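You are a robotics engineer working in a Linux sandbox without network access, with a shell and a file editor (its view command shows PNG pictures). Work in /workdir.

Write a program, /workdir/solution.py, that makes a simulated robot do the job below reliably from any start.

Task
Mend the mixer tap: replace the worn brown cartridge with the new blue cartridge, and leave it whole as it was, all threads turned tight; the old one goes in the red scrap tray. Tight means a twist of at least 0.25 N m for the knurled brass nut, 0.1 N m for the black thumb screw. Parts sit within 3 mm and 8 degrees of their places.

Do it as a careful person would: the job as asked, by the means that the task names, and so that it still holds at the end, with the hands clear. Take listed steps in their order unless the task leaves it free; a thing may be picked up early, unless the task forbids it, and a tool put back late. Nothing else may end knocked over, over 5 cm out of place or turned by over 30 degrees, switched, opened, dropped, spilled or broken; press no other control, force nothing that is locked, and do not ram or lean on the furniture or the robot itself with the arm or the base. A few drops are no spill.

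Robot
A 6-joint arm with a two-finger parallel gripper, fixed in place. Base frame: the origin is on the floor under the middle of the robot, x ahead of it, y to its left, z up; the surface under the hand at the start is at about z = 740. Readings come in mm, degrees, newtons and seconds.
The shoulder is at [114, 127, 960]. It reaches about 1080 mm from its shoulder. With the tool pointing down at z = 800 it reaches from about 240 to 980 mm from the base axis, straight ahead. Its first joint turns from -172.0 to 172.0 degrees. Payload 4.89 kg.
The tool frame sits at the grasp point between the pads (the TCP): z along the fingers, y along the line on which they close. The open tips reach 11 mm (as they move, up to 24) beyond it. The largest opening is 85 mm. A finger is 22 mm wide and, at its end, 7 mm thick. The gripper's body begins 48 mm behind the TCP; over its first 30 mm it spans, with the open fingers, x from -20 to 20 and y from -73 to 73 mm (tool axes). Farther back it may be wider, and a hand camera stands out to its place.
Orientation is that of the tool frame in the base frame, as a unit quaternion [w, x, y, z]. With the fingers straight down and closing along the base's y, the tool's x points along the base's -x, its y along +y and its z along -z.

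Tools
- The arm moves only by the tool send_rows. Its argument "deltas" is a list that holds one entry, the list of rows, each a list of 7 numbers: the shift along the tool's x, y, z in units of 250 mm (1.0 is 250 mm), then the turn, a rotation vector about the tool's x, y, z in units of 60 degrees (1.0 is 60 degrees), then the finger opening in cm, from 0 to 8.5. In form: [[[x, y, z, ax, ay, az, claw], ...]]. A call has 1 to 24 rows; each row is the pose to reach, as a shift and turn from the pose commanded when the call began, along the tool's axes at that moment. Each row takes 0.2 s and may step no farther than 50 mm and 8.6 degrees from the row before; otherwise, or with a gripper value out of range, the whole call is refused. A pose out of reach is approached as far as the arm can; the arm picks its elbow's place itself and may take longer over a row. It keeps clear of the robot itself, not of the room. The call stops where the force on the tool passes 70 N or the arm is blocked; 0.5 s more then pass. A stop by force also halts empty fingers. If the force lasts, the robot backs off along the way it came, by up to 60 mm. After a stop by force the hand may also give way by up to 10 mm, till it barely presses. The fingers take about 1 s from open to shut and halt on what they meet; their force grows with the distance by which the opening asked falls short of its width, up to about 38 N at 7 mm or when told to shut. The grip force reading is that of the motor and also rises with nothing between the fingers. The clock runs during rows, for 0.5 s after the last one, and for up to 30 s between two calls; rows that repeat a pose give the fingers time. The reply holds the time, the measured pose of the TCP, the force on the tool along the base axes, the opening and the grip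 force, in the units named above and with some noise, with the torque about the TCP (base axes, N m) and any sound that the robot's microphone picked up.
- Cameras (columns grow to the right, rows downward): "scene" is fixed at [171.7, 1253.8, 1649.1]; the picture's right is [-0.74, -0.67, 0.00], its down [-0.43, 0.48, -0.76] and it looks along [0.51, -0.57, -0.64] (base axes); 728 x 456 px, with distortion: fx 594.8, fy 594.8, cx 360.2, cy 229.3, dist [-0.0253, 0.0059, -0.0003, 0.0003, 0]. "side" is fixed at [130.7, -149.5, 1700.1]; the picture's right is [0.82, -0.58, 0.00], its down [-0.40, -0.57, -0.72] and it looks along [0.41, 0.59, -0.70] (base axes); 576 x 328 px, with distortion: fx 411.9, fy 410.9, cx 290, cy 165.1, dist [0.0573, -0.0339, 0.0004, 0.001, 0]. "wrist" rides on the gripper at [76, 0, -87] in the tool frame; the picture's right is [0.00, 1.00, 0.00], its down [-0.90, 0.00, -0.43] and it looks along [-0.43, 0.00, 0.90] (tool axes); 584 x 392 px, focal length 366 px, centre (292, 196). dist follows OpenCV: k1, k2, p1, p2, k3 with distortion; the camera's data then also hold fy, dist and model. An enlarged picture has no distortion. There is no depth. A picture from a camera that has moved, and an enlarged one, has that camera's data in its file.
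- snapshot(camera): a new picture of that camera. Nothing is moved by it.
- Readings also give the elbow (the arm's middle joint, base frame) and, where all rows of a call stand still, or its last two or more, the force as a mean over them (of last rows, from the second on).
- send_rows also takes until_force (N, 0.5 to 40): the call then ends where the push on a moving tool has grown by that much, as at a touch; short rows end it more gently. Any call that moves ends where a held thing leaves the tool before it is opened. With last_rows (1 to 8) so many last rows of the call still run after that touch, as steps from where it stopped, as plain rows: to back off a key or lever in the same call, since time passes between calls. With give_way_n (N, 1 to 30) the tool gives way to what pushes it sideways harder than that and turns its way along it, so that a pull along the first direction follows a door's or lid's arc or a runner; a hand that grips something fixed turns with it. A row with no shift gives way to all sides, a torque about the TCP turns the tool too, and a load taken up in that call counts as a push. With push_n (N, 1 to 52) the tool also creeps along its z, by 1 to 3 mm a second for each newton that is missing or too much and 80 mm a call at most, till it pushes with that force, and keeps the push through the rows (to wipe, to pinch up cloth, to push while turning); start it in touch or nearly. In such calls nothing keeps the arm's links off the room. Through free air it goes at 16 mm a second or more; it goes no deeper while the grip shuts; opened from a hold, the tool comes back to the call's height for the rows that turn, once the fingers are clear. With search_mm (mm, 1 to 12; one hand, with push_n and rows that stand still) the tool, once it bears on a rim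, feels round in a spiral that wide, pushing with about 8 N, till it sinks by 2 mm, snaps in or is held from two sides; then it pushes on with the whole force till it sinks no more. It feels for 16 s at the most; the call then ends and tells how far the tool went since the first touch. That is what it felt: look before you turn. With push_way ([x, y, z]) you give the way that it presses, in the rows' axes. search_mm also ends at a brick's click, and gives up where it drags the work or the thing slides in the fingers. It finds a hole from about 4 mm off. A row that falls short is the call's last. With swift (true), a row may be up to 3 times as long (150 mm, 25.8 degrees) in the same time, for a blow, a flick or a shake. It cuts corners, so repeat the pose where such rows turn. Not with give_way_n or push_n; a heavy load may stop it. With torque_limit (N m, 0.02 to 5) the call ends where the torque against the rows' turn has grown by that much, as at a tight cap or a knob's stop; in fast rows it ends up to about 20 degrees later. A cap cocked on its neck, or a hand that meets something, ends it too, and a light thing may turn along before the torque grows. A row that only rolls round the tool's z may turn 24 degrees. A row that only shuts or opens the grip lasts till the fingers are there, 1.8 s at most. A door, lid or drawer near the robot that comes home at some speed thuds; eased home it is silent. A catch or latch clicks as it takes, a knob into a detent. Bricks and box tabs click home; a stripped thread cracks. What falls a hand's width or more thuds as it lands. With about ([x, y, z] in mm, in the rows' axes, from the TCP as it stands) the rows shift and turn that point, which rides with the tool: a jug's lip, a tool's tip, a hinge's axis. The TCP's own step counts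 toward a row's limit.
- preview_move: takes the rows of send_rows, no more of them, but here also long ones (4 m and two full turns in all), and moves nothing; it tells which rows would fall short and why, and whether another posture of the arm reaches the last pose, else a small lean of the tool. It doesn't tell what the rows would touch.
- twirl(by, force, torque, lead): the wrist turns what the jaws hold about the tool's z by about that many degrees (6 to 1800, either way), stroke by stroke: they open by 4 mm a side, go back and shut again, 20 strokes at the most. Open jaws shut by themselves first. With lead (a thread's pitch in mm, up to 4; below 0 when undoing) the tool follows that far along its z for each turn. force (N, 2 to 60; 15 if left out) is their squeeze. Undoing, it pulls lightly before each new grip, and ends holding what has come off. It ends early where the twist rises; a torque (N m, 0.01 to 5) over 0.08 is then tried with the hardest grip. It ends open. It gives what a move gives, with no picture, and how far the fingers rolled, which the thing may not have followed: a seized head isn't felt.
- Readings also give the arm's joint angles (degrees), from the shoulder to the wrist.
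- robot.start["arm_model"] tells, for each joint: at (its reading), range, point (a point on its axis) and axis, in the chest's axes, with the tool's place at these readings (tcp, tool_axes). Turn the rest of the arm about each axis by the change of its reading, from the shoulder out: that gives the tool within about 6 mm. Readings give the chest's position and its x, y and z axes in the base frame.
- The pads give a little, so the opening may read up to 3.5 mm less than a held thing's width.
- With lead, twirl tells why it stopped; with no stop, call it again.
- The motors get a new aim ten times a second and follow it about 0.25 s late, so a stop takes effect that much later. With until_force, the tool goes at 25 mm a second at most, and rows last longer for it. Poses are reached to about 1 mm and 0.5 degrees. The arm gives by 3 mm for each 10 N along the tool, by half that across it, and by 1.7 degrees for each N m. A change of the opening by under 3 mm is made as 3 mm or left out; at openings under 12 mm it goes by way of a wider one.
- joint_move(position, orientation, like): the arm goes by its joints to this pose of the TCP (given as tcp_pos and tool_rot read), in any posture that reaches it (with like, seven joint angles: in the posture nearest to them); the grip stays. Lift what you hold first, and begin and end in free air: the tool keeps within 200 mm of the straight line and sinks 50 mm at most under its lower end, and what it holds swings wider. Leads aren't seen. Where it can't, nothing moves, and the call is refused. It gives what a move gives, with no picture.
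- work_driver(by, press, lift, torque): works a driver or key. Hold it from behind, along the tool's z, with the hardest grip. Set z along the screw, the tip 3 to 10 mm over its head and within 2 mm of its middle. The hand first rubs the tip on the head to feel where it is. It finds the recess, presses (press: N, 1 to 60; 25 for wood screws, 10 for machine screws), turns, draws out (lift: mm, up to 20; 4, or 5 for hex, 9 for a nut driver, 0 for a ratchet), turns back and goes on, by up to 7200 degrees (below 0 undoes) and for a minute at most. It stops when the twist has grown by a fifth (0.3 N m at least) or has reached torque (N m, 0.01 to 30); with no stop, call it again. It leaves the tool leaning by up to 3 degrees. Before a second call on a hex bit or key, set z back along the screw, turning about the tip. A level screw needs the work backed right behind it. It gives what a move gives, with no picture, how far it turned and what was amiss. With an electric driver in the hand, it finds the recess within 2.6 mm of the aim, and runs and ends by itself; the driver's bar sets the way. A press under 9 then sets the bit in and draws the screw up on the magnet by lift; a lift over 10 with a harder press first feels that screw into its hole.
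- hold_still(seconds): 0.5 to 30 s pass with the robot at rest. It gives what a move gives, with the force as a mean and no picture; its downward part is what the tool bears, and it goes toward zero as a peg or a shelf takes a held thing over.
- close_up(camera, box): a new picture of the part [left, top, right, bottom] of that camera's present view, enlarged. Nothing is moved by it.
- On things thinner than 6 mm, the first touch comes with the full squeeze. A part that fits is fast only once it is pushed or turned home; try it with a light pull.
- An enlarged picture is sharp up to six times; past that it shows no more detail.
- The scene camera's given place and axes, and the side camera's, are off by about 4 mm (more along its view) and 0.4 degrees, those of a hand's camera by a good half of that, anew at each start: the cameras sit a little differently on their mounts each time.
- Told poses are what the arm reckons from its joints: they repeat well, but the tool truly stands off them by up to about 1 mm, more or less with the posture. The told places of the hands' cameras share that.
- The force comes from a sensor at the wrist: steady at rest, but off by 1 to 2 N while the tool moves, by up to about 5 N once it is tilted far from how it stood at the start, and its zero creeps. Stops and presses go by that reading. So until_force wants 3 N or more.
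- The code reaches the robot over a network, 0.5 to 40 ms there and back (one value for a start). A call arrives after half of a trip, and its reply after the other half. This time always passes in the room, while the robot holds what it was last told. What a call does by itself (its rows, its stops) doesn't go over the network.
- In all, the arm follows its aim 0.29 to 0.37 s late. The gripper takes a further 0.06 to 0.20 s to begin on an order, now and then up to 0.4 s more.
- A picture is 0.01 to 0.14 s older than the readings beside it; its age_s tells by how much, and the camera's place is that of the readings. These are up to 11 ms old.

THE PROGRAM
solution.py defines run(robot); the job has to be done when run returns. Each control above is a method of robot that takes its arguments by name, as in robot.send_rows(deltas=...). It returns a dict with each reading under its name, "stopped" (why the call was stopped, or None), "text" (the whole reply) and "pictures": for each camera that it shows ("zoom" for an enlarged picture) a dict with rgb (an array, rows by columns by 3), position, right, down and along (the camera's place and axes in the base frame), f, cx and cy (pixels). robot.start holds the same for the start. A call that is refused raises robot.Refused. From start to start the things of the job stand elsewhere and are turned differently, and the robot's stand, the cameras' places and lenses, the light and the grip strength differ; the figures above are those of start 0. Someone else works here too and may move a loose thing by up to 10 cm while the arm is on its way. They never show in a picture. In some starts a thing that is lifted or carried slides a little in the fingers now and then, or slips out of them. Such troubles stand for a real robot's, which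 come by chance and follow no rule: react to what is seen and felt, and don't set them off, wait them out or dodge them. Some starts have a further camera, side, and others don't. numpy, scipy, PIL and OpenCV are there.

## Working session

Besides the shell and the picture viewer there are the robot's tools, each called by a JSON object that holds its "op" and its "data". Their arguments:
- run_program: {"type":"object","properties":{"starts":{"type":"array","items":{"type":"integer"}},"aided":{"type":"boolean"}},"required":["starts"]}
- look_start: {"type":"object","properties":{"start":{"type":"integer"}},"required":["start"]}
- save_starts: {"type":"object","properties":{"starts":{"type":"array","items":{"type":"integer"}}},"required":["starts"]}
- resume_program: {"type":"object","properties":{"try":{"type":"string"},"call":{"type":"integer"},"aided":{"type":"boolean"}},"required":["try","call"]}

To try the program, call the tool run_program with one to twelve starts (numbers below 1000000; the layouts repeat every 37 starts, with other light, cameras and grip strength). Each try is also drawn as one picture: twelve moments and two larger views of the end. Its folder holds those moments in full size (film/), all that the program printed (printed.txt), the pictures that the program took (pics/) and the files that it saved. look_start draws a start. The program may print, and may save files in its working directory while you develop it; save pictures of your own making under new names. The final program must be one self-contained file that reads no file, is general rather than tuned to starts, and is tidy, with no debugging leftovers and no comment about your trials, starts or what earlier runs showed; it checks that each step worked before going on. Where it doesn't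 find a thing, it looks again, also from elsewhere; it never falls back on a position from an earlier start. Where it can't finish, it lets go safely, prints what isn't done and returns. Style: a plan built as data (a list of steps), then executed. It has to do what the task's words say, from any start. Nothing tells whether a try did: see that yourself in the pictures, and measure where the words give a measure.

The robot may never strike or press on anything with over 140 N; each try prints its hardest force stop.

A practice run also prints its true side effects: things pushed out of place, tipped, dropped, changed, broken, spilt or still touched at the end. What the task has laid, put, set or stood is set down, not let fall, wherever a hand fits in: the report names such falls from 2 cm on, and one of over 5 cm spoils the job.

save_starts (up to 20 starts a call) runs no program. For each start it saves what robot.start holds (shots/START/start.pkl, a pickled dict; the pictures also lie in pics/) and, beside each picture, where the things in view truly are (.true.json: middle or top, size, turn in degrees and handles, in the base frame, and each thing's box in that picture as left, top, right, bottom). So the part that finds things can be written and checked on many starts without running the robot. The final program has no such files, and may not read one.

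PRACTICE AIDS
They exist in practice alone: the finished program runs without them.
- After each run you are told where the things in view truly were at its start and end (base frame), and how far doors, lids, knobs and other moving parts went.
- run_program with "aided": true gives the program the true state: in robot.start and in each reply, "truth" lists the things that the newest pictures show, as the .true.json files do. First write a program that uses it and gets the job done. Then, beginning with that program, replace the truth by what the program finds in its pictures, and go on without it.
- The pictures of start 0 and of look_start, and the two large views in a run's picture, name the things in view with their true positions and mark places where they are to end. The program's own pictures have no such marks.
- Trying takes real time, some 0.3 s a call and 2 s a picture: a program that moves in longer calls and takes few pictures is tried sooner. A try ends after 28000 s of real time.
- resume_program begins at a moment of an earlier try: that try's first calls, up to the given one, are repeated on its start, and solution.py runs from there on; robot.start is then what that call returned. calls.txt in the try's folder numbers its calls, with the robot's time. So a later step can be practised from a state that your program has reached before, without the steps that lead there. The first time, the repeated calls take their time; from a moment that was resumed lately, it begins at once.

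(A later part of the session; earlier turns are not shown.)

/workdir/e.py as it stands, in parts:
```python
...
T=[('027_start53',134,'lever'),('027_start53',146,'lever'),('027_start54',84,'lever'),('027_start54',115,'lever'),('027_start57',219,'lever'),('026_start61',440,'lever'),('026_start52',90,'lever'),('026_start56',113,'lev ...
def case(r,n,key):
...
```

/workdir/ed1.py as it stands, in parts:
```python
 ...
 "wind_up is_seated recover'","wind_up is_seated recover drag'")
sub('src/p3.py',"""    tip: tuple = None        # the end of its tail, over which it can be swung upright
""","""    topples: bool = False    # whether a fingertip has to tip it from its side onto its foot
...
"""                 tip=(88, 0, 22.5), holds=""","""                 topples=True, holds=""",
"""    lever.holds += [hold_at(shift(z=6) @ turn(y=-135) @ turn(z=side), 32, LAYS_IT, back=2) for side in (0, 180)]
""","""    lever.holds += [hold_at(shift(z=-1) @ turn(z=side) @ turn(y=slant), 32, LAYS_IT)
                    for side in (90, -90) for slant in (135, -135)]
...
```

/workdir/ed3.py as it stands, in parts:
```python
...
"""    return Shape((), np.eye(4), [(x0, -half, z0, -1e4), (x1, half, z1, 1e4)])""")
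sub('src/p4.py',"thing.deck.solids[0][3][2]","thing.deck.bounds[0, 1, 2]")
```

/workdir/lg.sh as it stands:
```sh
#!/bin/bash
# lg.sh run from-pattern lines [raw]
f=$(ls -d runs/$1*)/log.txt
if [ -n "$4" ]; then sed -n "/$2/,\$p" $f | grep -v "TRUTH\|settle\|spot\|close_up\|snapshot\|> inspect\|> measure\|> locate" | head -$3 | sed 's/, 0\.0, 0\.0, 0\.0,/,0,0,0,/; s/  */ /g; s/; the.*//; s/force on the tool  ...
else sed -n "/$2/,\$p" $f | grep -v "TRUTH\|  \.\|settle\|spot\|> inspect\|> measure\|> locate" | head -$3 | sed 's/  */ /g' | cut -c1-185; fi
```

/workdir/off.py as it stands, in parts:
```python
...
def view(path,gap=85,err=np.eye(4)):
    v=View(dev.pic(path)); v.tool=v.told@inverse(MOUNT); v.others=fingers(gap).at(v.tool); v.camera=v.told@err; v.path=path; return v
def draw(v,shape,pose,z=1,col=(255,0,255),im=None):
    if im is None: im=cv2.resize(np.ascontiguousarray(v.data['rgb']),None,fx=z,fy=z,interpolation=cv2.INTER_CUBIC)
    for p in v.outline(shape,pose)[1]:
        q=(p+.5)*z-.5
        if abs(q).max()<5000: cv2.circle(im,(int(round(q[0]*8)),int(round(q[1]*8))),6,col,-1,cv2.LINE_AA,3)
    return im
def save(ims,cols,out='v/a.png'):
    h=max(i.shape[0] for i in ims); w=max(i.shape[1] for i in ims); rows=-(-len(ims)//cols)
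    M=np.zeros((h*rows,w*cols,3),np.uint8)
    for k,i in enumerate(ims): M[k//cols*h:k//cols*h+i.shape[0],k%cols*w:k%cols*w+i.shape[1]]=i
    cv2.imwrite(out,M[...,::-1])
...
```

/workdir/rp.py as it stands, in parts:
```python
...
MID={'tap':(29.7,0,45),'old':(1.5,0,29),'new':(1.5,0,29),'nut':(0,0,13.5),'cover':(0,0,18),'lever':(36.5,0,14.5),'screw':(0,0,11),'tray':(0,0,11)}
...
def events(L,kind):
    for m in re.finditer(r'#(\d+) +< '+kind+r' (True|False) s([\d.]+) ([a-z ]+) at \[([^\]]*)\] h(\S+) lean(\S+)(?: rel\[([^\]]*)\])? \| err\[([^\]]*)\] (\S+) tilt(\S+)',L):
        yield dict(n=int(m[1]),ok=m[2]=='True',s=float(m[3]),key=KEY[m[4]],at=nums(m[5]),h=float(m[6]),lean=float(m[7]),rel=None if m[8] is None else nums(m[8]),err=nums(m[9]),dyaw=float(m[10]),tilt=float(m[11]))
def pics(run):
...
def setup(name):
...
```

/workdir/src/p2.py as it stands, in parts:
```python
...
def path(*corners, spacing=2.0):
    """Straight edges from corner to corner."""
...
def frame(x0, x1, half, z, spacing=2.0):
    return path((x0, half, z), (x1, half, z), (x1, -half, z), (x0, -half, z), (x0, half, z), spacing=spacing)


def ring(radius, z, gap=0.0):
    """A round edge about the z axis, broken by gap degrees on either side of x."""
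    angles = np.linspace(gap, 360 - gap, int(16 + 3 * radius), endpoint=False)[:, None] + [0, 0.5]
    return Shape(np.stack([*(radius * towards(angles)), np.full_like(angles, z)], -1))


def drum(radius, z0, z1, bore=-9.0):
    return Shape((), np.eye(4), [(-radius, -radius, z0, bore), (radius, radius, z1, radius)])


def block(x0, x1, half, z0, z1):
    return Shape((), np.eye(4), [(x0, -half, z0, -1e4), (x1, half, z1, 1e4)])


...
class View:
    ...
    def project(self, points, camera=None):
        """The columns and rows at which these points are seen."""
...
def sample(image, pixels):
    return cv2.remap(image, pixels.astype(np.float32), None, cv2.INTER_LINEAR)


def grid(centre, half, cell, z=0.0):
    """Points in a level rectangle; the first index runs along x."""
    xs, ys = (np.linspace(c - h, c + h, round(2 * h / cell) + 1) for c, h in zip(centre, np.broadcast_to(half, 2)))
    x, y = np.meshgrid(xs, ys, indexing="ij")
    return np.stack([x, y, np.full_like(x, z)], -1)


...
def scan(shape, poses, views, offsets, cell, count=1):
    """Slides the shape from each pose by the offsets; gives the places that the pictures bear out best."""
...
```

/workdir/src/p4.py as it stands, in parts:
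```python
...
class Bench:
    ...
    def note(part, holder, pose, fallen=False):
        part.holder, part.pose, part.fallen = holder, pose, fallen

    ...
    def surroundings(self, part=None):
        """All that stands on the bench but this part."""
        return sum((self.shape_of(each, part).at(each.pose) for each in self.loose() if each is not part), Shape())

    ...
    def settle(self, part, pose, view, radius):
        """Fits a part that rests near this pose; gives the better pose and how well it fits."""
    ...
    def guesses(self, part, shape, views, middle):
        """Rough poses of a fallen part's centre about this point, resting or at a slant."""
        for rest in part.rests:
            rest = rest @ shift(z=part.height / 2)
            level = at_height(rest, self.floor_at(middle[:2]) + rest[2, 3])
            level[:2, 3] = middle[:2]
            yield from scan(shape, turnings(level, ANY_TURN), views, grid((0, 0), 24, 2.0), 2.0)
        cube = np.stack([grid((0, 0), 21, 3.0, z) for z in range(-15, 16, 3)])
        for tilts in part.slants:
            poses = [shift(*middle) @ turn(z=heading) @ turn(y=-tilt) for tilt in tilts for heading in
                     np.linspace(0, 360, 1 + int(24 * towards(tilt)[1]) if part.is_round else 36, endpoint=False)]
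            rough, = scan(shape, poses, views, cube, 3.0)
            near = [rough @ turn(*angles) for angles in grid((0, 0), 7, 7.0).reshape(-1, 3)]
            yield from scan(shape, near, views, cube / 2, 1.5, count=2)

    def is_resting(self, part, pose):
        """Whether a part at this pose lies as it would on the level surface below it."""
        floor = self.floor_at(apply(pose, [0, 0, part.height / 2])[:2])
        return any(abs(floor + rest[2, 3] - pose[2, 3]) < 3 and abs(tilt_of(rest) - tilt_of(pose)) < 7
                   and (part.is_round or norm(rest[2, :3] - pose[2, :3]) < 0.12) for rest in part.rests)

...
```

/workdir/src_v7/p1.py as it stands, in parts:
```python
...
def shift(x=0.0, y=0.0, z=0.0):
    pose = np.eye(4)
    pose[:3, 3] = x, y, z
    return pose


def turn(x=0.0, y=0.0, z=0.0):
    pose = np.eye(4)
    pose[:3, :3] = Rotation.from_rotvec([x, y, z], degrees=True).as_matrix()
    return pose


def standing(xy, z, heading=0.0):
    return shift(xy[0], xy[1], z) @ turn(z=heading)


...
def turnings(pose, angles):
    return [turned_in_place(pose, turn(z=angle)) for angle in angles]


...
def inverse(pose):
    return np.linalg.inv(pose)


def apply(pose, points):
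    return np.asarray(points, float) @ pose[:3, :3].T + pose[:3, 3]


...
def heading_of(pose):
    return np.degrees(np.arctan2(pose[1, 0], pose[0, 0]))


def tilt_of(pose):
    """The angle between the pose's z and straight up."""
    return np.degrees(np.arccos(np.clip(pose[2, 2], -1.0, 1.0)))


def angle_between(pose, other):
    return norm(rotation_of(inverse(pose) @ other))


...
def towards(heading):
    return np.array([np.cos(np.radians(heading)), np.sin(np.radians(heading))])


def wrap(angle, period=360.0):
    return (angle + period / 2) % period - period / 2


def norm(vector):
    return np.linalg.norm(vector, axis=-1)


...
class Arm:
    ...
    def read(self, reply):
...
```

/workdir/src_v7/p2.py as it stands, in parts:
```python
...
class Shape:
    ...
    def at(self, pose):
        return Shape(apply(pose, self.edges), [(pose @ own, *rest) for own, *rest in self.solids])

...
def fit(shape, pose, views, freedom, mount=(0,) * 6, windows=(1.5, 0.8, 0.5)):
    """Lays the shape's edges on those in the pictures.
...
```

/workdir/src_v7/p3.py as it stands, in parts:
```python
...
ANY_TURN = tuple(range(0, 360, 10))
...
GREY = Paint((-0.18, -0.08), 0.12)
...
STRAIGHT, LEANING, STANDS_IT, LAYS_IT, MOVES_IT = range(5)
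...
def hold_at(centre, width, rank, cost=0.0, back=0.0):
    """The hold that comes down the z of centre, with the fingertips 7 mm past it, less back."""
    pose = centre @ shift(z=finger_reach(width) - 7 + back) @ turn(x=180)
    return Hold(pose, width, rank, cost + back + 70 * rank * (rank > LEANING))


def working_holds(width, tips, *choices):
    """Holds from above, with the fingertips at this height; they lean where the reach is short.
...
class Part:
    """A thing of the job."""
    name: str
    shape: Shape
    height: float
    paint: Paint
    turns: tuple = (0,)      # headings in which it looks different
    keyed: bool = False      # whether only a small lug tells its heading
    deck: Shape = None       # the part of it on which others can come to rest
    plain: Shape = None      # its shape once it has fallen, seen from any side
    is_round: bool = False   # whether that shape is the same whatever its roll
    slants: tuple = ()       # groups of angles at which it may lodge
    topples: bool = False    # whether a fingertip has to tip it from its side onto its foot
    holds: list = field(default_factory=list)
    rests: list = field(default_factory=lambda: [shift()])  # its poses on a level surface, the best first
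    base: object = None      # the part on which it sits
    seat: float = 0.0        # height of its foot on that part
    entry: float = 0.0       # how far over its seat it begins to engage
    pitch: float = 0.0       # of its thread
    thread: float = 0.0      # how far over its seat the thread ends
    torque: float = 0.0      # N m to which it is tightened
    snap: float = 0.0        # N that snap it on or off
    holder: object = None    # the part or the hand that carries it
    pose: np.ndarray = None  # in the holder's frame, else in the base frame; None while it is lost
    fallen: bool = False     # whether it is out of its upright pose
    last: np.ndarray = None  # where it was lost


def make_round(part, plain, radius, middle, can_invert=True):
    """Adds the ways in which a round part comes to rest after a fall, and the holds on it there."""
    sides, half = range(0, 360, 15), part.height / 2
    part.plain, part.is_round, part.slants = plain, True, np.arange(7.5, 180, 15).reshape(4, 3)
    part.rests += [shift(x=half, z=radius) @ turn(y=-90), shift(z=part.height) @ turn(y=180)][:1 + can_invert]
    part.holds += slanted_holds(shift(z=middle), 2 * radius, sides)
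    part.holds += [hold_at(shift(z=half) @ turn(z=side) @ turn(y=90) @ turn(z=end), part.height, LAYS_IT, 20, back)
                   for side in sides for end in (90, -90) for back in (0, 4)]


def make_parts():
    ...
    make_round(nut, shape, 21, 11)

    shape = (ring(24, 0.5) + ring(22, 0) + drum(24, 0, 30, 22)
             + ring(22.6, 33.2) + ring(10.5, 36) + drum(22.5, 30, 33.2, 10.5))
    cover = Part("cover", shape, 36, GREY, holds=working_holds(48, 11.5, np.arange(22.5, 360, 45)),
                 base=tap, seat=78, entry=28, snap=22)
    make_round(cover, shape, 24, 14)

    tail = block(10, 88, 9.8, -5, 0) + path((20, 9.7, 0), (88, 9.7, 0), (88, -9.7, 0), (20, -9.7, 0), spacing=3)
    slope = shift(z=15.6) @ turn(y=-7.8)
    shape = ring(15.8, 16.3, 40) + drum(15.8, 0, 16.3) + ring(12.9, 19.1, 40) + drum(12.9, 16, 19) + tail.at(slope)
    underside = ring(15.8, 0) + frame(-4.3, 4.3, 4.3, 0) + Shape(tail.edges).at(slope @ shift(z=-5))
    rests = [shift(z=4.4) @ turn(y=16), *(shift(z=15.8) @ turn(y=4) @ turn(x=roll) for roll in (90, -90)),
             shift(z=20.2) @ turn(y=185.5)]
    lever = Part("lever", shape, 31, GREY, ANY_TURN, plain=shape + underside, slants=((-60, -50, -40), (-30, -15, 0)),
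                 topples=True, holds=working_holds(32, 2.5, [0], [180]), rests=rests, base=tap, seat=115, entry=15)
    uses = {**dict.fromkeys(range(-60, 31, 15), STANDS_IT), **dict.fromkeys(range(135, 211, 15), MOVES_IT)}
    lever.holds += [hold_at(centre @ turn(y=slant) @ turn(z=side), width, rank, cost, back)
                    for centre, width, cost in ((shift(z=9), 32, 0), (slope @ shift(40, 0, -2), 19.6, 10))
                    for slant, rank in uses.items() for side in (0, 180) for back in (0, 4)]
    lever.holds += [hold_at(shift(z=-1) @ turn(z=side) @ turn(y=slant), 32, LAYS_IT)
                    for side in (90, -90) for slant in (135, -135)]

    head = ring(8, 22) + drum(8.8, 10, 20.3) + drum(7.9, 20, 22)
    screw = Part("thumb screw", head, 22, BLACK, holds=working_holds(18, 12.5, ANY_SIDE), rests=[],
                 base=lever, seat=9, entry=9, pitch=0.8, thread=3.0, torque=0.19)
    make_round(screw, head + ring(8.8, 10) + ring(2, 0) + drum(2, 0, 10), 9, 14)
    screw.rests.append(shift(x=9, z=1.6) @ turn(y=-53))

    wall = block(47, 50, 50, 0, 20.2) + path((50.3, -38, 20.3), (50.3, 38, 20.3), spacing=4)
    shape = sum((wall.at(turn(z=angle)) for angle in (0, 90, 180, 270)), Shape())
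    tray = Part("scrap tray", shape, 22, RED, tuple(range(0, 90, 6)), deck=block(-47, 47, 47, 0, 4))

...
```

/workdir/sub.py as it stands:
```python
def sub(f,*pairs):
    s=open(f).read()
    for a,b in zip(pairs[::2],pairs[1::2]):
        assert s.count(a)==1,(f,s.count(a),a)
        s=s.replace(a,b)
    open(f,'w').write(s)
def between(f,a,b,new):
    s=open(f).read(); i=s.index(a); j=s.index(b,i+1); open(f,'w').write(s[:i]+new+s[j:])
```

```bash
cd /workdir && cat > ed4.py <<'EOF'
from sub import *
sub('src/p3.py',"""    slants: tuple = ()       # groups of angles at which it may lodge
""","""    slants: list = None      # groups of poses in which it may lodge
""",
"""    part.plain, part.is_round, part.slants = plain, True, np.arange(7.5, 180, 15).reshape(4, 3)
""","""    part.plain, part.is_round = plain, True
    part.slants = [[turn(y=-tilt - step) for step in (7.5, 22.5, 37.5)] for tilt in range(0, 180, 45)]
""",
"""    lever = Part("lever", shape, 31, GREY, ANY_TURN, plain=shape + underside, slants=((-60, -50, -40), (-30, -15, 0)),
                 topples=True, holds=working_holds(32, 2.5, [0], [180]), rests=rests, base=tap, seat=115, entry=15)
""","""    slants = [[turn(y=dip) for dip in dips] for dips in ((60, 50, 40), (30, 15, 0))]
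    slants += [[turn(y=5) @ turn(x=roll + step) for step in (-20, 0, 20)] for roll in (45, -45, 135, -135)]
    lever = Part("lever", shape, 31, GREY, ANY_TURN, plain=shape + underside, slants=slants, topples=True,
                 holds=working_holds(32, 2.5, [0], [180]), rests=rests, base=tap, seat=115, entry=15)
""",
"""turn(z=side) @ turn(y=slant), 32, LAYS_IT)
""","""turn(z=side) @ turn(y=slant), 32, LAYS_IT, back=2)
""")
sub('src/p4.py',"""        for tilts in part.slants:
            poses = [shift(*middle) @ turn(z=heading) @ turn(y=-tilt) for tilt in tilts for heading in
                     np.linspace(0, 360, 1 + int(24 * towards(tilt)[1]) if part.is_round else 36, endpoint=False)]
""","""        for slants in part.slants:
            poses = [shift(*middle) @ turn(z=heading) @ slant for slant in slants for heading in
                     np.linspace(0, 360, 1 + int(24 * abs(slant[0, 2])) if part.is_round else 36, endpoint=False)]
""")
EOF
python3 ed4.py; (timeout 550 python3 e.py "range(0,10)" 0 > /tmp/o0 2>&1 &  timeout 550 python3 e.py "range(10,20)" 1 > /tmp/o1 2>&1; wait); cat /tmp/o0 /tmp/o1 | cut -c1-150
```

```text
0 027_start53 lever 8s None true [733. 437. 763.] 63 mid [771.49 436.41 764.12]
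1 027_start53 lever 15s None true [733. 437. 763.] 63 mid [769.97 434.73 753.77]
2 027_start54 lever 16s 0.74 38 37 [-0.71  0.11  1.  ] False
3 027_start54 lever 16s 0.75 37 37 [-0.63  0.14  0.4 ] False
4 027_start57 lever 16s None true [843. 527. 762.] 90 mid [848.19 521.46 768.3 ]
5 026_start61 lever 17s None true [834. 280. 759.] 90 mid [873.14 271.17 759.3 ]
6 026_start52 lever 17s 0.74 52 52 [-0.3   0.19 -0.85] False
7 026_start56 lever 17s 0.75 54 54 [ 1.36 -0.28 -0.04] False
8 026_start58 lever 16s 0.75 50 51 [-0.1   0.36 -0.24] False
9 026_start54 lever 16s 0.78 174 174 [-0.43  1.45  0.83] True
10 026_start57 lever 16s 0.77 173 174 [ 0.3  -0.42  1.21] True
11 026_start53 lever 15s 0.86 2 1 [-1.06  2.11 -1.66] False
12 026_start57 lever 15s None true [858. 550. 758.] 174 mid [834.18 419.87 891.5 ]
13 026_start60 screw 6s 0.74 88 90 [-0.12 -0.21 -0.01] True
14 026_start51 screw 5s None true [519. 441. 748.] 53 mid [828.96 186.55 760.  ]
15 026_start55 screw 5s None true [915. 321. 749.] 90 mid [718.39 292.69 760.  ]
16 025_start44 cover 10s 0.65 90 90 [ 0.38 -0.01 -0.57] True
17 027_start53 lever 17s None true [733. 430. 762.] 90 mid [746.65 346.49 891.5 ]
18 027_start54 lever 17s None true [720. 460. 761.] 37 mid [625.57 375.28 753.77]
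19 027_start57 lever 16s None true [843. 527. 762.] 90 mid [878.53 387.9  768.27]
```

View /workdir/v/a0.png

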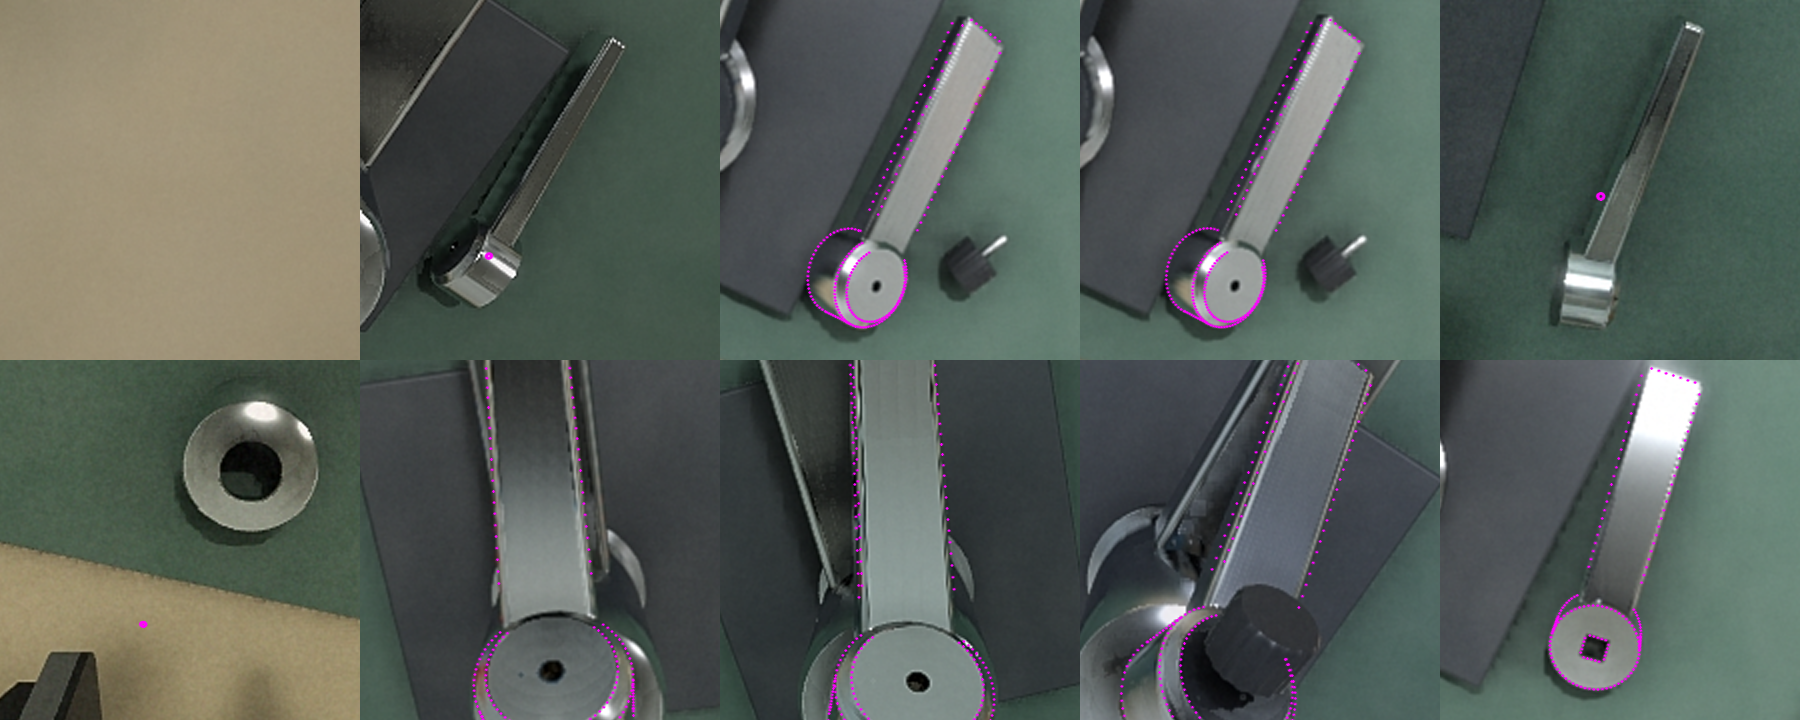

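```bash
cd /workdir && cat > ed5.py <<'EOF'
from sub import *
sub('src/p4.py',"""            yield from scan(shape, turnings(level, ANY_TURN), views, grid((0, 0), 24, 2.0), 2.0)
""","""            offsets = grid((0, 0), 24 if part.is_round else 50, 2.0)
            yield from scan(shape, turnings(level, ANY_TURN), views, offsets, 2.0)
""")
EOF
python3 ed5.py; cat > e2.py <<'EOF'
__name__='x'
exec(open('e.py').read())
ims=[]
for i in (1,4):
    r,n,key=T[i]; j,p,V,mid,true,tilt=case(r,n,key)
    centre=shift(z=p.height/2); shape=p.plain.at(inverse(centre)); best=[]
    for g in j.guesses(p,shape,V,mid):
        pose,_,share=fit(shape,g,V,(4,4,4,10,10,10),windows=(3,2,1.5,1,.7)); pose=pose@inverse(centre)
        best.append((share,pose))
        if share>.45: print(i,round(share,2),round(tilt_of(pose)),apply(pose,MID[key])-true,j.is_resting(p,pose),j.surroundings(p).holds(apply(pose,p.plain.edges[:,0]),-2).mean())
    pose=max(best,key=lambda b:b[0])[1]
    for v in V:
        c=v.project(true); x,y=int(np.clip(c[0]-110,0,584-220)),int(np.clip(c[1]-110,0,392-220)); ims.append(draw(v,p.plain,pose,2)[2*y:2*y+440,2*x:2*x+440])
save(ims,3)
EOF
python3 e2.py
```

```text
1 0.46 25 [ 10.2    0.21 -23.22] False 0.0
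1 0.47 22 [ 3.97 -3.97 -9.97] False 0.0
1 0.45 21 [  6.03  -3.69 -11.74] False 0.0
1 0.45 152 [ 17.01   6.14 -29.9 ] False 0.0
1 0.46 156 [ 11.48   3.63 -18.84] False 0.0
4 0.52 93 [0.74 1.99 1.7 ] True 0.0
4 0.46 23 [  2.56   2.58 -10.88] False 0.0
4 0.5 76 [-7.57  1.3  -1.72] False 0.0
4 0.46 75 [-13.7    0.16  -1.63] False 0.0
4 0.46 56 [-0.19  4.72  1.06] False 0.0
4 0.47 52 [-2.83  4.89 -5.36] False 0.0
```

View /workdir/v/a.png

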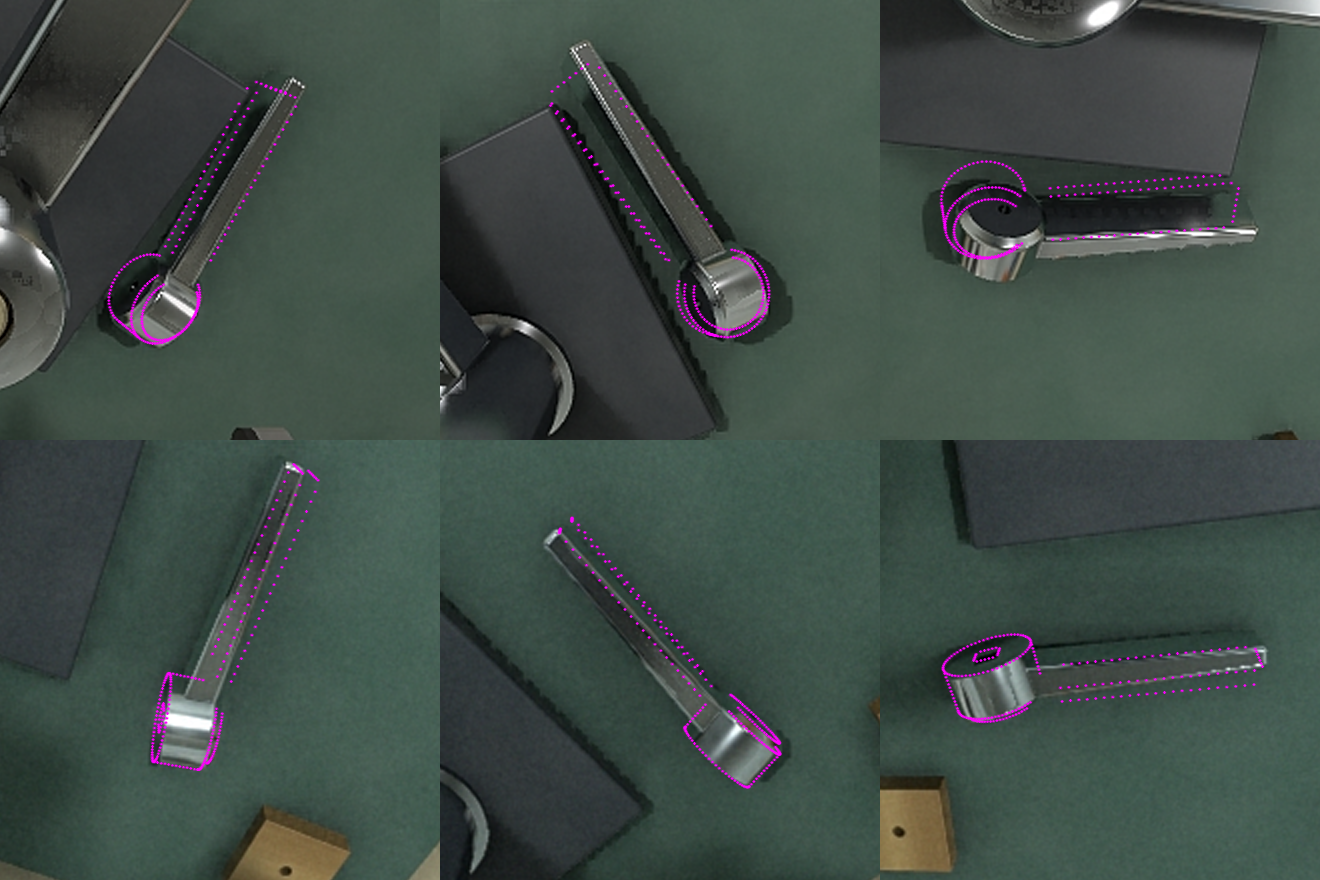

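```bash
cd /workdir && ./lg.sh 027_start53 "> drag" 10 raw; cat > e3.py <<'EOF'
__name__='x'
exec(open('e.py').read())
r,n,key=T[4]; j,p,V,mid,true,tilt=case(r,n,key)
hub=ring(15.8,16.3,40)+drum(15.8,0,16.3)+ring(12.9,19.1,40)+drum(12.9,16,19)+ring(15.8,0)+frame(-4.3,4.3,4.3,0)
centre=shift(z=p.height/2); shape=p.plain.at(inverse(centre))
g=list(islice(j.guesses(p,shape,V,mid),3)); R=[fit(shape,x,V,(4,4,4,10,10,10),windows=(3,2,1.5,1,.7)) for x in g]
pose=max(R,key=lambda r:r[2])[0]@inverse(centre); print(pose,apply(pose,MID['lever'])-true)
# known: truth yaw -165, tilt 90
import itertools
best=[]
for roll in (90,-90):
  for h in (-165-90,-165+90,-165,15):
    P=turn(z=h)@turn(y=4)@turn(x=roll); P[:3,3]=true-P[:3,:3]@np.array(MID['lever'])
    best.append((angle_between(P,pose),P))
print([round(b[0]) for b in best]); P=min(best,key=lambda b:b[0])[1]
P,_,s=fit(hub,P,V,(2,2,2,1,1,1),windows=(2,1,.7)); print(s,apply(P,MID['lever'])-true)
ims=[]
for v in V:
  for y in (9.7,):
    yy=y*np.sign(P[2,1])
    X,Z=np.meshgrid(np.arange(-20,95,.08),np.arange(35,-5,-.08)); px=v.project(apply(P,np.stack([X,0*X+yy,Z],-1)))
    im=np.ascontiguousarray(np.clip(sample(v.data['rgb'].astype(np.float32),px)*1.6,0,255).astype(np.uint8))
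    for z in range(0,35,5): im[int((35-z)/.08),::4]=(255,0,255)
    for x in range(-10,95,10): im[::4,int((x+20)/.08)]=(255,255,0)
    ims.append(im)
save(ims,1)
EOF
python3 e3.py
```

```text
 326.7 #117 > drag lever
 330.6 #118 .5 [0.0,0,0,0, 0.0, 106.6, 85.0] p[769.2, 422.9, 929.5] j106.2 F[-0.3, -0.2, 0.1] T-0.01 g85.3
 332.1 #119 .4 [-4.1, -2.8, 0.0, -0.0, -0.0, 19.9, 85.0] p[767.0, 418.3, 929.4] j126.1 F[-0.6, -0.7, -0.7] T-0.01 g85.3
 334.2 #120 .1 [0.0,0,0,0, 0.0, 0.0, 0.0] p[767.0, 418.3, 929.4] j126.1 F[-0.7, -0.83, -0.58] T-0.01 g0.0
 335.7 #121 .4 [0.0, 0.0, 105.7,0,0,0, 0.0] p[767.0, 419.0, 823.3] j126.1 F[-0.5, 0.5, 0.1] T0.03 g0.0
 339.6 #122 .17 [-0.0, -0.0, 25.0, 0.0, 0.0, -0.0, 0.0] {'until_force': 4.0} p[767.4, 419.1, 804.4] j126.1 F[-0.7, -0.4, 0.6] T0.02 g0.0 stopped in row 17: the F
 342.9 #123 .13 [36.0, 0.0, 0.5, -0.0, 0.0, -0.0, 0.0] {'until_force': 30} p[776.7, 453.5, 803.6] j128.1 F[-1.0, -0.7, -0.7] T0.02 g0.0
 345.6 #124 .10 [0.0, 0.0, -126.1, -0.0, 0.0, -0.0, 0.0] p[776.0, 453.2, 930.3] j128.1 F[-0.4, -0.6, -0.1] T-0.01 g0.0
 345.6 #124 > survey lever
 347.7 #125 .1 [0.0,0,0,0, 0.0, 0.0, 85.0] p[776.0, 453.2, 930.2] j128.1 F[-0.62, -0.61, -0.38] T-0.01 g85.3
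[[ -0.98  -0.03  -0.19 882.33]
 [ -0.19   0.05   0.98 521.88]
 [ -0.02   1.    -0.05 765.18]
 [  0.     0.     0.     1.  ]] [0.74 1.99 1.7 ]
[86, 94, 6, 176, 179, 174, 177, 175]
0.7310195227765727 [-0.09  0.19  0.7 ]
```

View /workdir/v/a.png

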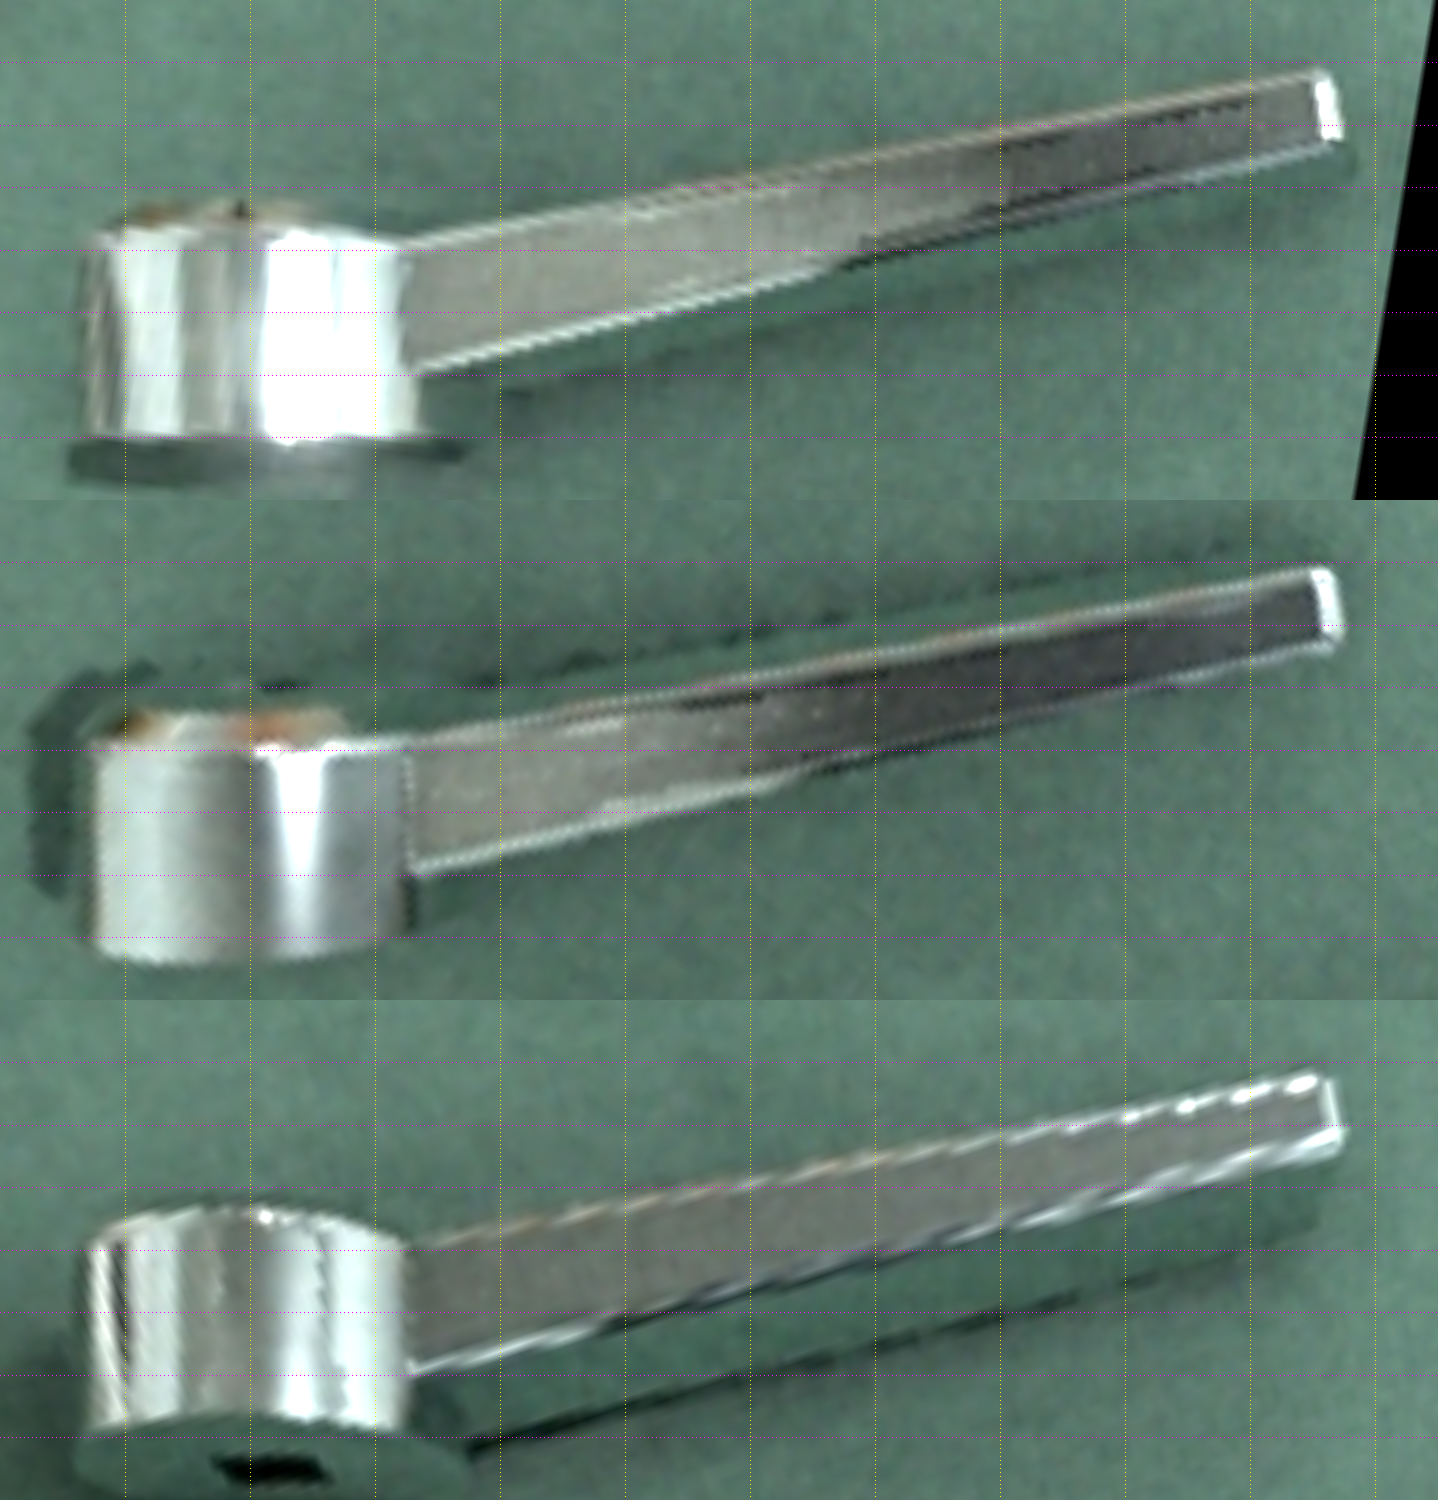

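```bash
cd /workdir && cat > ed6.py <<'EOF'
from sub import *
between('src/p3.py','    tail = block(10, 88','    rests = [shift(z=4.4)','''    slope = shift(z=12.6) @ turn(y=-11)
    tail = path((17, 9.7, 0), (88, 9.7, 0), (88, -9.7, 0), (17, -9.7, 0), spacing=3)
    shape = (ring(15.8, 16.3, 40) + drum(15.8, 0, 16.3) + ring(12.9, 19.1, 40) + drum(12.9, 16, 19)
             + (tail + block(10, 88, 9.7, -6, 0)).at(slope))
    underside = (ring(15.8, 0) + frame(-4.3, 4.3, 4.3, 0)
                 + (tail + block(10, 88, 9.7, 0, 5)).at(shift(x=1.5, z=2.7) @ turn(y=-13.5)))
''')
between('src/p3.py','    lever.holds += [hold_at(shift(z=-1)','\n    head = ring(8, 22)','''    lever.holds += [hold_at(shift(z=6) @ turn(y=-135) @ turn(z=side), 32, LAYS_IT, back=2) for side in (0, 180)]
''')
sub('src/p3.py',"slope @ shift(40, 0, -2)","slope @ shift(40, 0, -4)")
EOF
python3 ed6.py; (timeout 550 python3 e.py "[1,2,4,6,7]" 0 > /tmp/o0 2>&1 &  timeout 550 python3 e.py "[8,9,10,11,19]" 1 > /tmp/o1 2>&1; wait); cat /tmp/o0 /tmp/o1 | cut -c1-150; grep -h "< inspect.* lever\|< gauge.* lever\|< measure.* lever" runs/027_start5[068]/log.txt | sed 's/  */ /g' | cut -c1-200
```

```text
1 027_start53 lever 18s None true [733. 437. 763.] 63 mid [769.97 434.73 753.77]
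2 027_start54 lever 17s 0.81 37 37 [-0.59  0.09  0.71] False
4 027_start57 lever 17s 0.77 88 90 [-0.03 -0.11  0.34] True
6 026_start52 lever 18s 0.81 52 52 [-0.38  0.11 -0.75] False
7 026_start56 lever 18s 0.82 54 54 [ 1.56 -0.3  -0.18] False
8 026_start58 lever 17s 0.81 51 51 [ 0.26  0.21 -0.59] False
9 026_start54 lever 19s 0.74 174 174 [-0.45  1.78  0.64] True
10 026_start57 lever 19s 0.84 174 174 [ 0.38 -0.41  0.78] True
11 026_start53 lever 18s 0.89 2 1 [-1.05  2.05 -1.85] False
19 027_start57 lever 16s None true [843. 527. 762.] 90 mid [878.53 387.9  768.27]
 135.0 #65 < inspect True s0.89 lever at [809.34 431.56 905.42] h-164.9 lean3.4 rel[ 0.14 0.68 -24.78 0.85 3.23 -0. ] | err[-0.69 -0.91 0.85] 0.1 tilt4
 141.1 #70 < inspect True s0.87 lever at [800.58 304.21 778.91] h-150.3 lean17.1 rel[ -0.43 0.6 -24.39 0.37 4.32 -0.24] | err[-0.37 -0.3 0.01] -0.3 tilt17
 151.1 #77 < measure True s0.75 lever at [800.42 303.5 753.4 ] h-149.7 lean16.0 | err[-0.33 -1.21 0.28] 0.3 tilt16
 157.6 #80 < measure True s0.73 lever at [800.28 303.76 753.4 ] h-149.3 lean16.0 | err[-0.33 -1.18 0.28] 0.7 tilt16
 166.3 #86 < inspect True s0.88 lever at [800.26 303.33 905.9 ] h-150.0 lean16.8 rel[ 0.25 0.5 -25.41 0.38 0.8 -0.78] | err[-0.66 -1.19 0.24] -0.0 tilt16
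 174.8 #91 < inspect True s0.89 lever at [808.6 432.92 904.92] h-166.2 lean1.9 rel[ 0.32 0.98 -25.48 0.74 2.58 -2.19] | err[-1.3 -0.79 1.25] -0.2 tilt3
 198.7 #107 < gauge True s0.93 lever at [809.21 432.37 864.15] h-165.2 lean3.8 rel[ -0.65 0.39 115.15 0.72 3.73 -0.16] | err[ 0.03 -0.97 -0.75] -0.2 tilt4
 128.7 #66 < inspect True s0.90 lever at [788.35 293.25 905.08] h-153.6 lean3.4 rel[ 0.24 -0.34 -25.22 -0.77 3.37 0.1 ] | err[ 0.04 -0.5 1.42] 0.4 tilt4
 231.7 #96 < gauge False s0.39 lever at [789.5 293.12 864. ] h-153.4 lean0.0 rel[ 0. 0. 115. 0. 0. 0.] | err[ 5.87 -0.24 22.5 ] 0.6 tilt51
 254.4 #101 < gauge False s0.36 lever at [789.37 293.23 864. ] h-153.7 lean0.0 rel[ 0. 0. 115. 0. 0. 0.] | err[ 5.65 0.05 22.5 ] 0.3 tilt51
 320.4 #126 < inspect True s0.87 lever at [777.1 289.49 937.67] h-155.0 lean48.3 FALLEN rel[ -5.2 -0.84 -23.81 -1.72 42.21 1.2 ] | err[-1.49 0.11 1.11] -1.0 tilt51
 327.3 #131 < inspect True s0.91 lever at [735.08 401.79 779.11] h-150.7 lean16.9 FALLEN rel[ -4.85 -0.52 -22.79 -1.01 43.09 0.2 ] | err[-1.15 0.82 2.4 ] -0.7 tilt19
 336.9 #138 < measure True s0.86 lever at [735.68 402.21 753.4 ] h-146.3 lean16.0 | err[ 1.17 -1.48 0.28] 2.7 tilt16
 341.9 #141 < measure True s0.73 lever at [736.09 402.59 753.4 ] h-145.5 lean16.0 | err[ 1.89 -1.56 0.28] 3.5 tilt16
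 352.0 #149 < inspect True s0.39 lever at [735.25 402.03 906.19] h-148.0 lean16.5 rel[ 1. -0.35 -25.19 0.64 0.76 -2.19] | err[ 0.09 -0.72 0.7 ] 1.0 tilt16
 360.3 #154 < inspect True s0.45 lever at [788.48 293.47 905.64] h-156.1 lean0.4 rel[ 1.12 -0.54 -25.49 0.67 1.28 -4.61] | err[-0.98 0.68 -0.08] -2.1 tilt0
 379.5 #169 < gauge True s0.75 lever at [789.78 293.1 864.74] h-153.7 lean3.6 rel[ -0.37 0.2 115.74 0.14 3.6 -0.23] | err[ 0.28 -0.39 -0.09] 0.3 tilt4
 138.0 #69 < inspect True s0.90 lever at [807.47 473.93 904.76] h173.4 lean3.6 rel[ 0.3 -0.65 -25.54 -0.81 3.54 -0.24] | err[-0.63 1.03 0.98] -0.6 tilt4
 148.5 #78 < gauge False s0.46 lever at [807.68 473.82 864. ] h173.5 lean0.0 rel[ 0. 0. 115. 0. 0. 0.] | err[ 1.41 -1.06 22.5 ] 2.5 tilt52
 157.0 #83 < gauge False s0.47 lever at [808.1 473.55 864. ] h173.2 lean0.0 rel[ 0. 0. 115. 0. 0. 0.] | err[ 1.85 -1.15 22.5 ] 2.2 tilt52
 225.5 #107 < inspect True s0.86 lever at [798.89 475.85 938.99] h170.6 lean52.0 FALLEN rel[ -6.4 -0.55 -22.73 -0.28 45.73 -0.83] | err[0.43 1.33 0.18] -0.4 tilt52
 234.2 #113 < inspect True s0.93 lever at [763.41 354.3 777.99] h0.7 lean13.8 FALLEN rel[ -5.26 0.4 -23.7 -0.03 43.38 -0.06] | err[1.31 0.69 1.34] 0.7 tilt16
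 247.6 #121 < measure True s0.88 lever at [760.61 353.01 753.4 ] h0.1 lean16.0 | err[-0.31 1.07 0.28] 0.1 tilt16
 252.6 #124 < measure True s0.87 lever at [760.3 353.09 753.4 ] h0.2 lean16.0 | err[-0.61 1.22 0.28] 0.2 tilt16
 261.2 #130 < inspect True s0.85 lever at [758.28 353.04 896.61] h-0.8 lean17.3 rel[ -0.54 -0.41 -34.07 -1.85 0.37 179.23] | err[-0.57 0.52 -0.38] 0.2 tilt17
 270.6 #136 < inspect True s0.84 lever at [808.09 473.29 896.05] h173.1 lean0.5 rel[ -0.16 0.38 -33.56 -2.07 0.01 178.91] | err[0.78 0.6 0.38] 0.1 tilt0
 297.1 #154 < gauge True s0.91 lever at [808.19 473.65 864.41] h173.8 lean2.6 rel[ -0.31 -0.18 115.41 0.53 2.54 0.29] | err[-0.68 0.8 0.28] -0.2 tilt4
```

```bash
cd /workdir && cat > e4.py <<'EOF'
exec(open('rp.py').read())
tail = block(10, 88, 9.8, -5, 0) + path((20, 9.7, 0), (88, 9.7, 0), (88, -9.7, 0), (20, -9.7, 0), spacing=3)
OLD = ring(15.8, 16.3, 40) + drum(15.8, 0, 16.3) + ring(12.9, 19.1, 40) + drum(12.9, 16, 19) + tail.at(shift(z=15.6) @ turn(y=-7.8))
R={'old':[],'new':[]}
for run in sorted(glob.glob('runs/022*')+glob.glob('runs/027*')):
    name=run.split('/')[1]
    try: j,L,P=setup(name)
    except Exception as e: print(name,e); continue
    NEW=j.parts['lever'].shape
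    ev=[e for e in events(L,'measure') if e['key']=='lever' and 15<e['lean']<17 and 14<e['tilt']<18 and e['n'] in P]
    for e in ev[:2]:
        p=j.parts['lever']; pose=standing(e['at'],749,e['h'])@p.rests[0]; true=apply(pose,MID['lever'])-e['err']; th=e['h']-e['dyaw']
        for k,S in (('old',OLD),('new',NEW)):
            p.shape=S; j.note(p,None,pose); v=view(P[e['n']],46,j.error)
            q,s=j.settle(p,pose,v,6); d=(apply(q,MID['lever'])-true)@turn(z=th)[:3,:3]
            R[k].append([d[0],d[1],wrap(heading_of(q)-th),s])
for k in R: A=np.array(R[k]); print(k,len(A),A.mean(0),A.std(0),abs(A).max(0),A[:,3].min())
EOF
python3 e4.py
```

```text
Traceback (most recent call last):
  File "/workdir/e4.py", line 10, in <module>
    ev=[e for e in events(L,'measure') if e['key']=='lever' and 15<e['lean']<17 and 14<e['tilt']<18 and e['n'] in P]
                   ~~~~~~^^^^^^^^^^^^^
  File "<string>", line 13, in events
KeyError: 'lying new cartridge'
```

```bash
cd /workdir && sed -i "s/key=KEY\[m\[4\]\]/key=KEY.get(m[4])/" rp.py && python3 e4.py
```

```text
old 38 [0.82 0.27 0.64 0.68] [1.42 0.96 1.3  0.11] [6.55 3.35 5.68 0.82] 0.25
new 38 [0.79 0.33 0.72 0.68] [1.3  1.01 1.32 0.12] [5.44 3.65 6.22 0.83] 0.24157303370786518
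```

```bash
cd /workdir && cat > e2.py <<'EOF'
__name__='x'
exec(open('e.py').read())
ims=[]
r,n,key=T[1]; j,p,V,mid,true,tilt=case(r,n,key)
centre=shift(z=p.height/2); shape=p.plain.at(inverse(centre)); best=[]
for roll in (63,-63):
  for h in range(160,200,10):
    P=turn(z=h)@turn(y=8)@turn(x=roll); P[:3,3]=true-P[:3,:3]@np.array(MID['lever'])
    pose,_,share=fit(shape,P@centre,V,(4,4,4,10,10,10),windows=(3,2,1.5,1,.7)); pose=pose@inverse(centre); best.append((share,pose))
share,pose=max(best,key=lambda b:b[0]); print(share,tilt_of(pose),apply(pose,MID[key])-true,pose,apply(pose,[0,0,15.5])-mid)
for v in V:
    c=v.project(true); x,y=int(np.clip(c[0]-110,0,584-220)),int(np.clip(c[1]-110,0,392-220)); ims.append(draw(v,p.plain,pose,2)[2*y:2*y+440,2*x:2*x+440])
save(ims,3)
for g in j.guesses(p,shape,V,mid):
    q,_,share=fit(shape,g,V,(4,4,4,10,10,10),windows=(3,2,1.5,1,.7)); g=g@inverse(centre); q=q@inverse(centre)
    print(round(angle_between(g,pose)),round(norm(g[:3,3]-pose[:3,3])),round(angle_between(q,pose)),round(share,2))
EOF
python3 e2.py
```

```text
0.5623188405797102 63.208381997058396 [ 0.15  0.11 -2.17] [[ -0.95   0.08  -0.29 772.16]
 [  0.21  -0.49  -0.84 441.52]
 [ -0.21  -0.87   0.45 761.87]
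 [  0.     0.     0.     1.  ]] [-2.28 -6.31 15.09]
62 13 67 0.39
165 44 159 0.47
28 15 18 0.43
118 12 116 0.43
71 19 72 0.44
65 24 62 0.43
55 21 48 0.46
55 34 38 0.47
80 21 86 0.47
80 27 87 0.41
44 31 38 0.4
45 20 41 0.44
160 18 159 0.42
160 16 170 0.43
52 4 52 0.52
52 10 54 0.49
```

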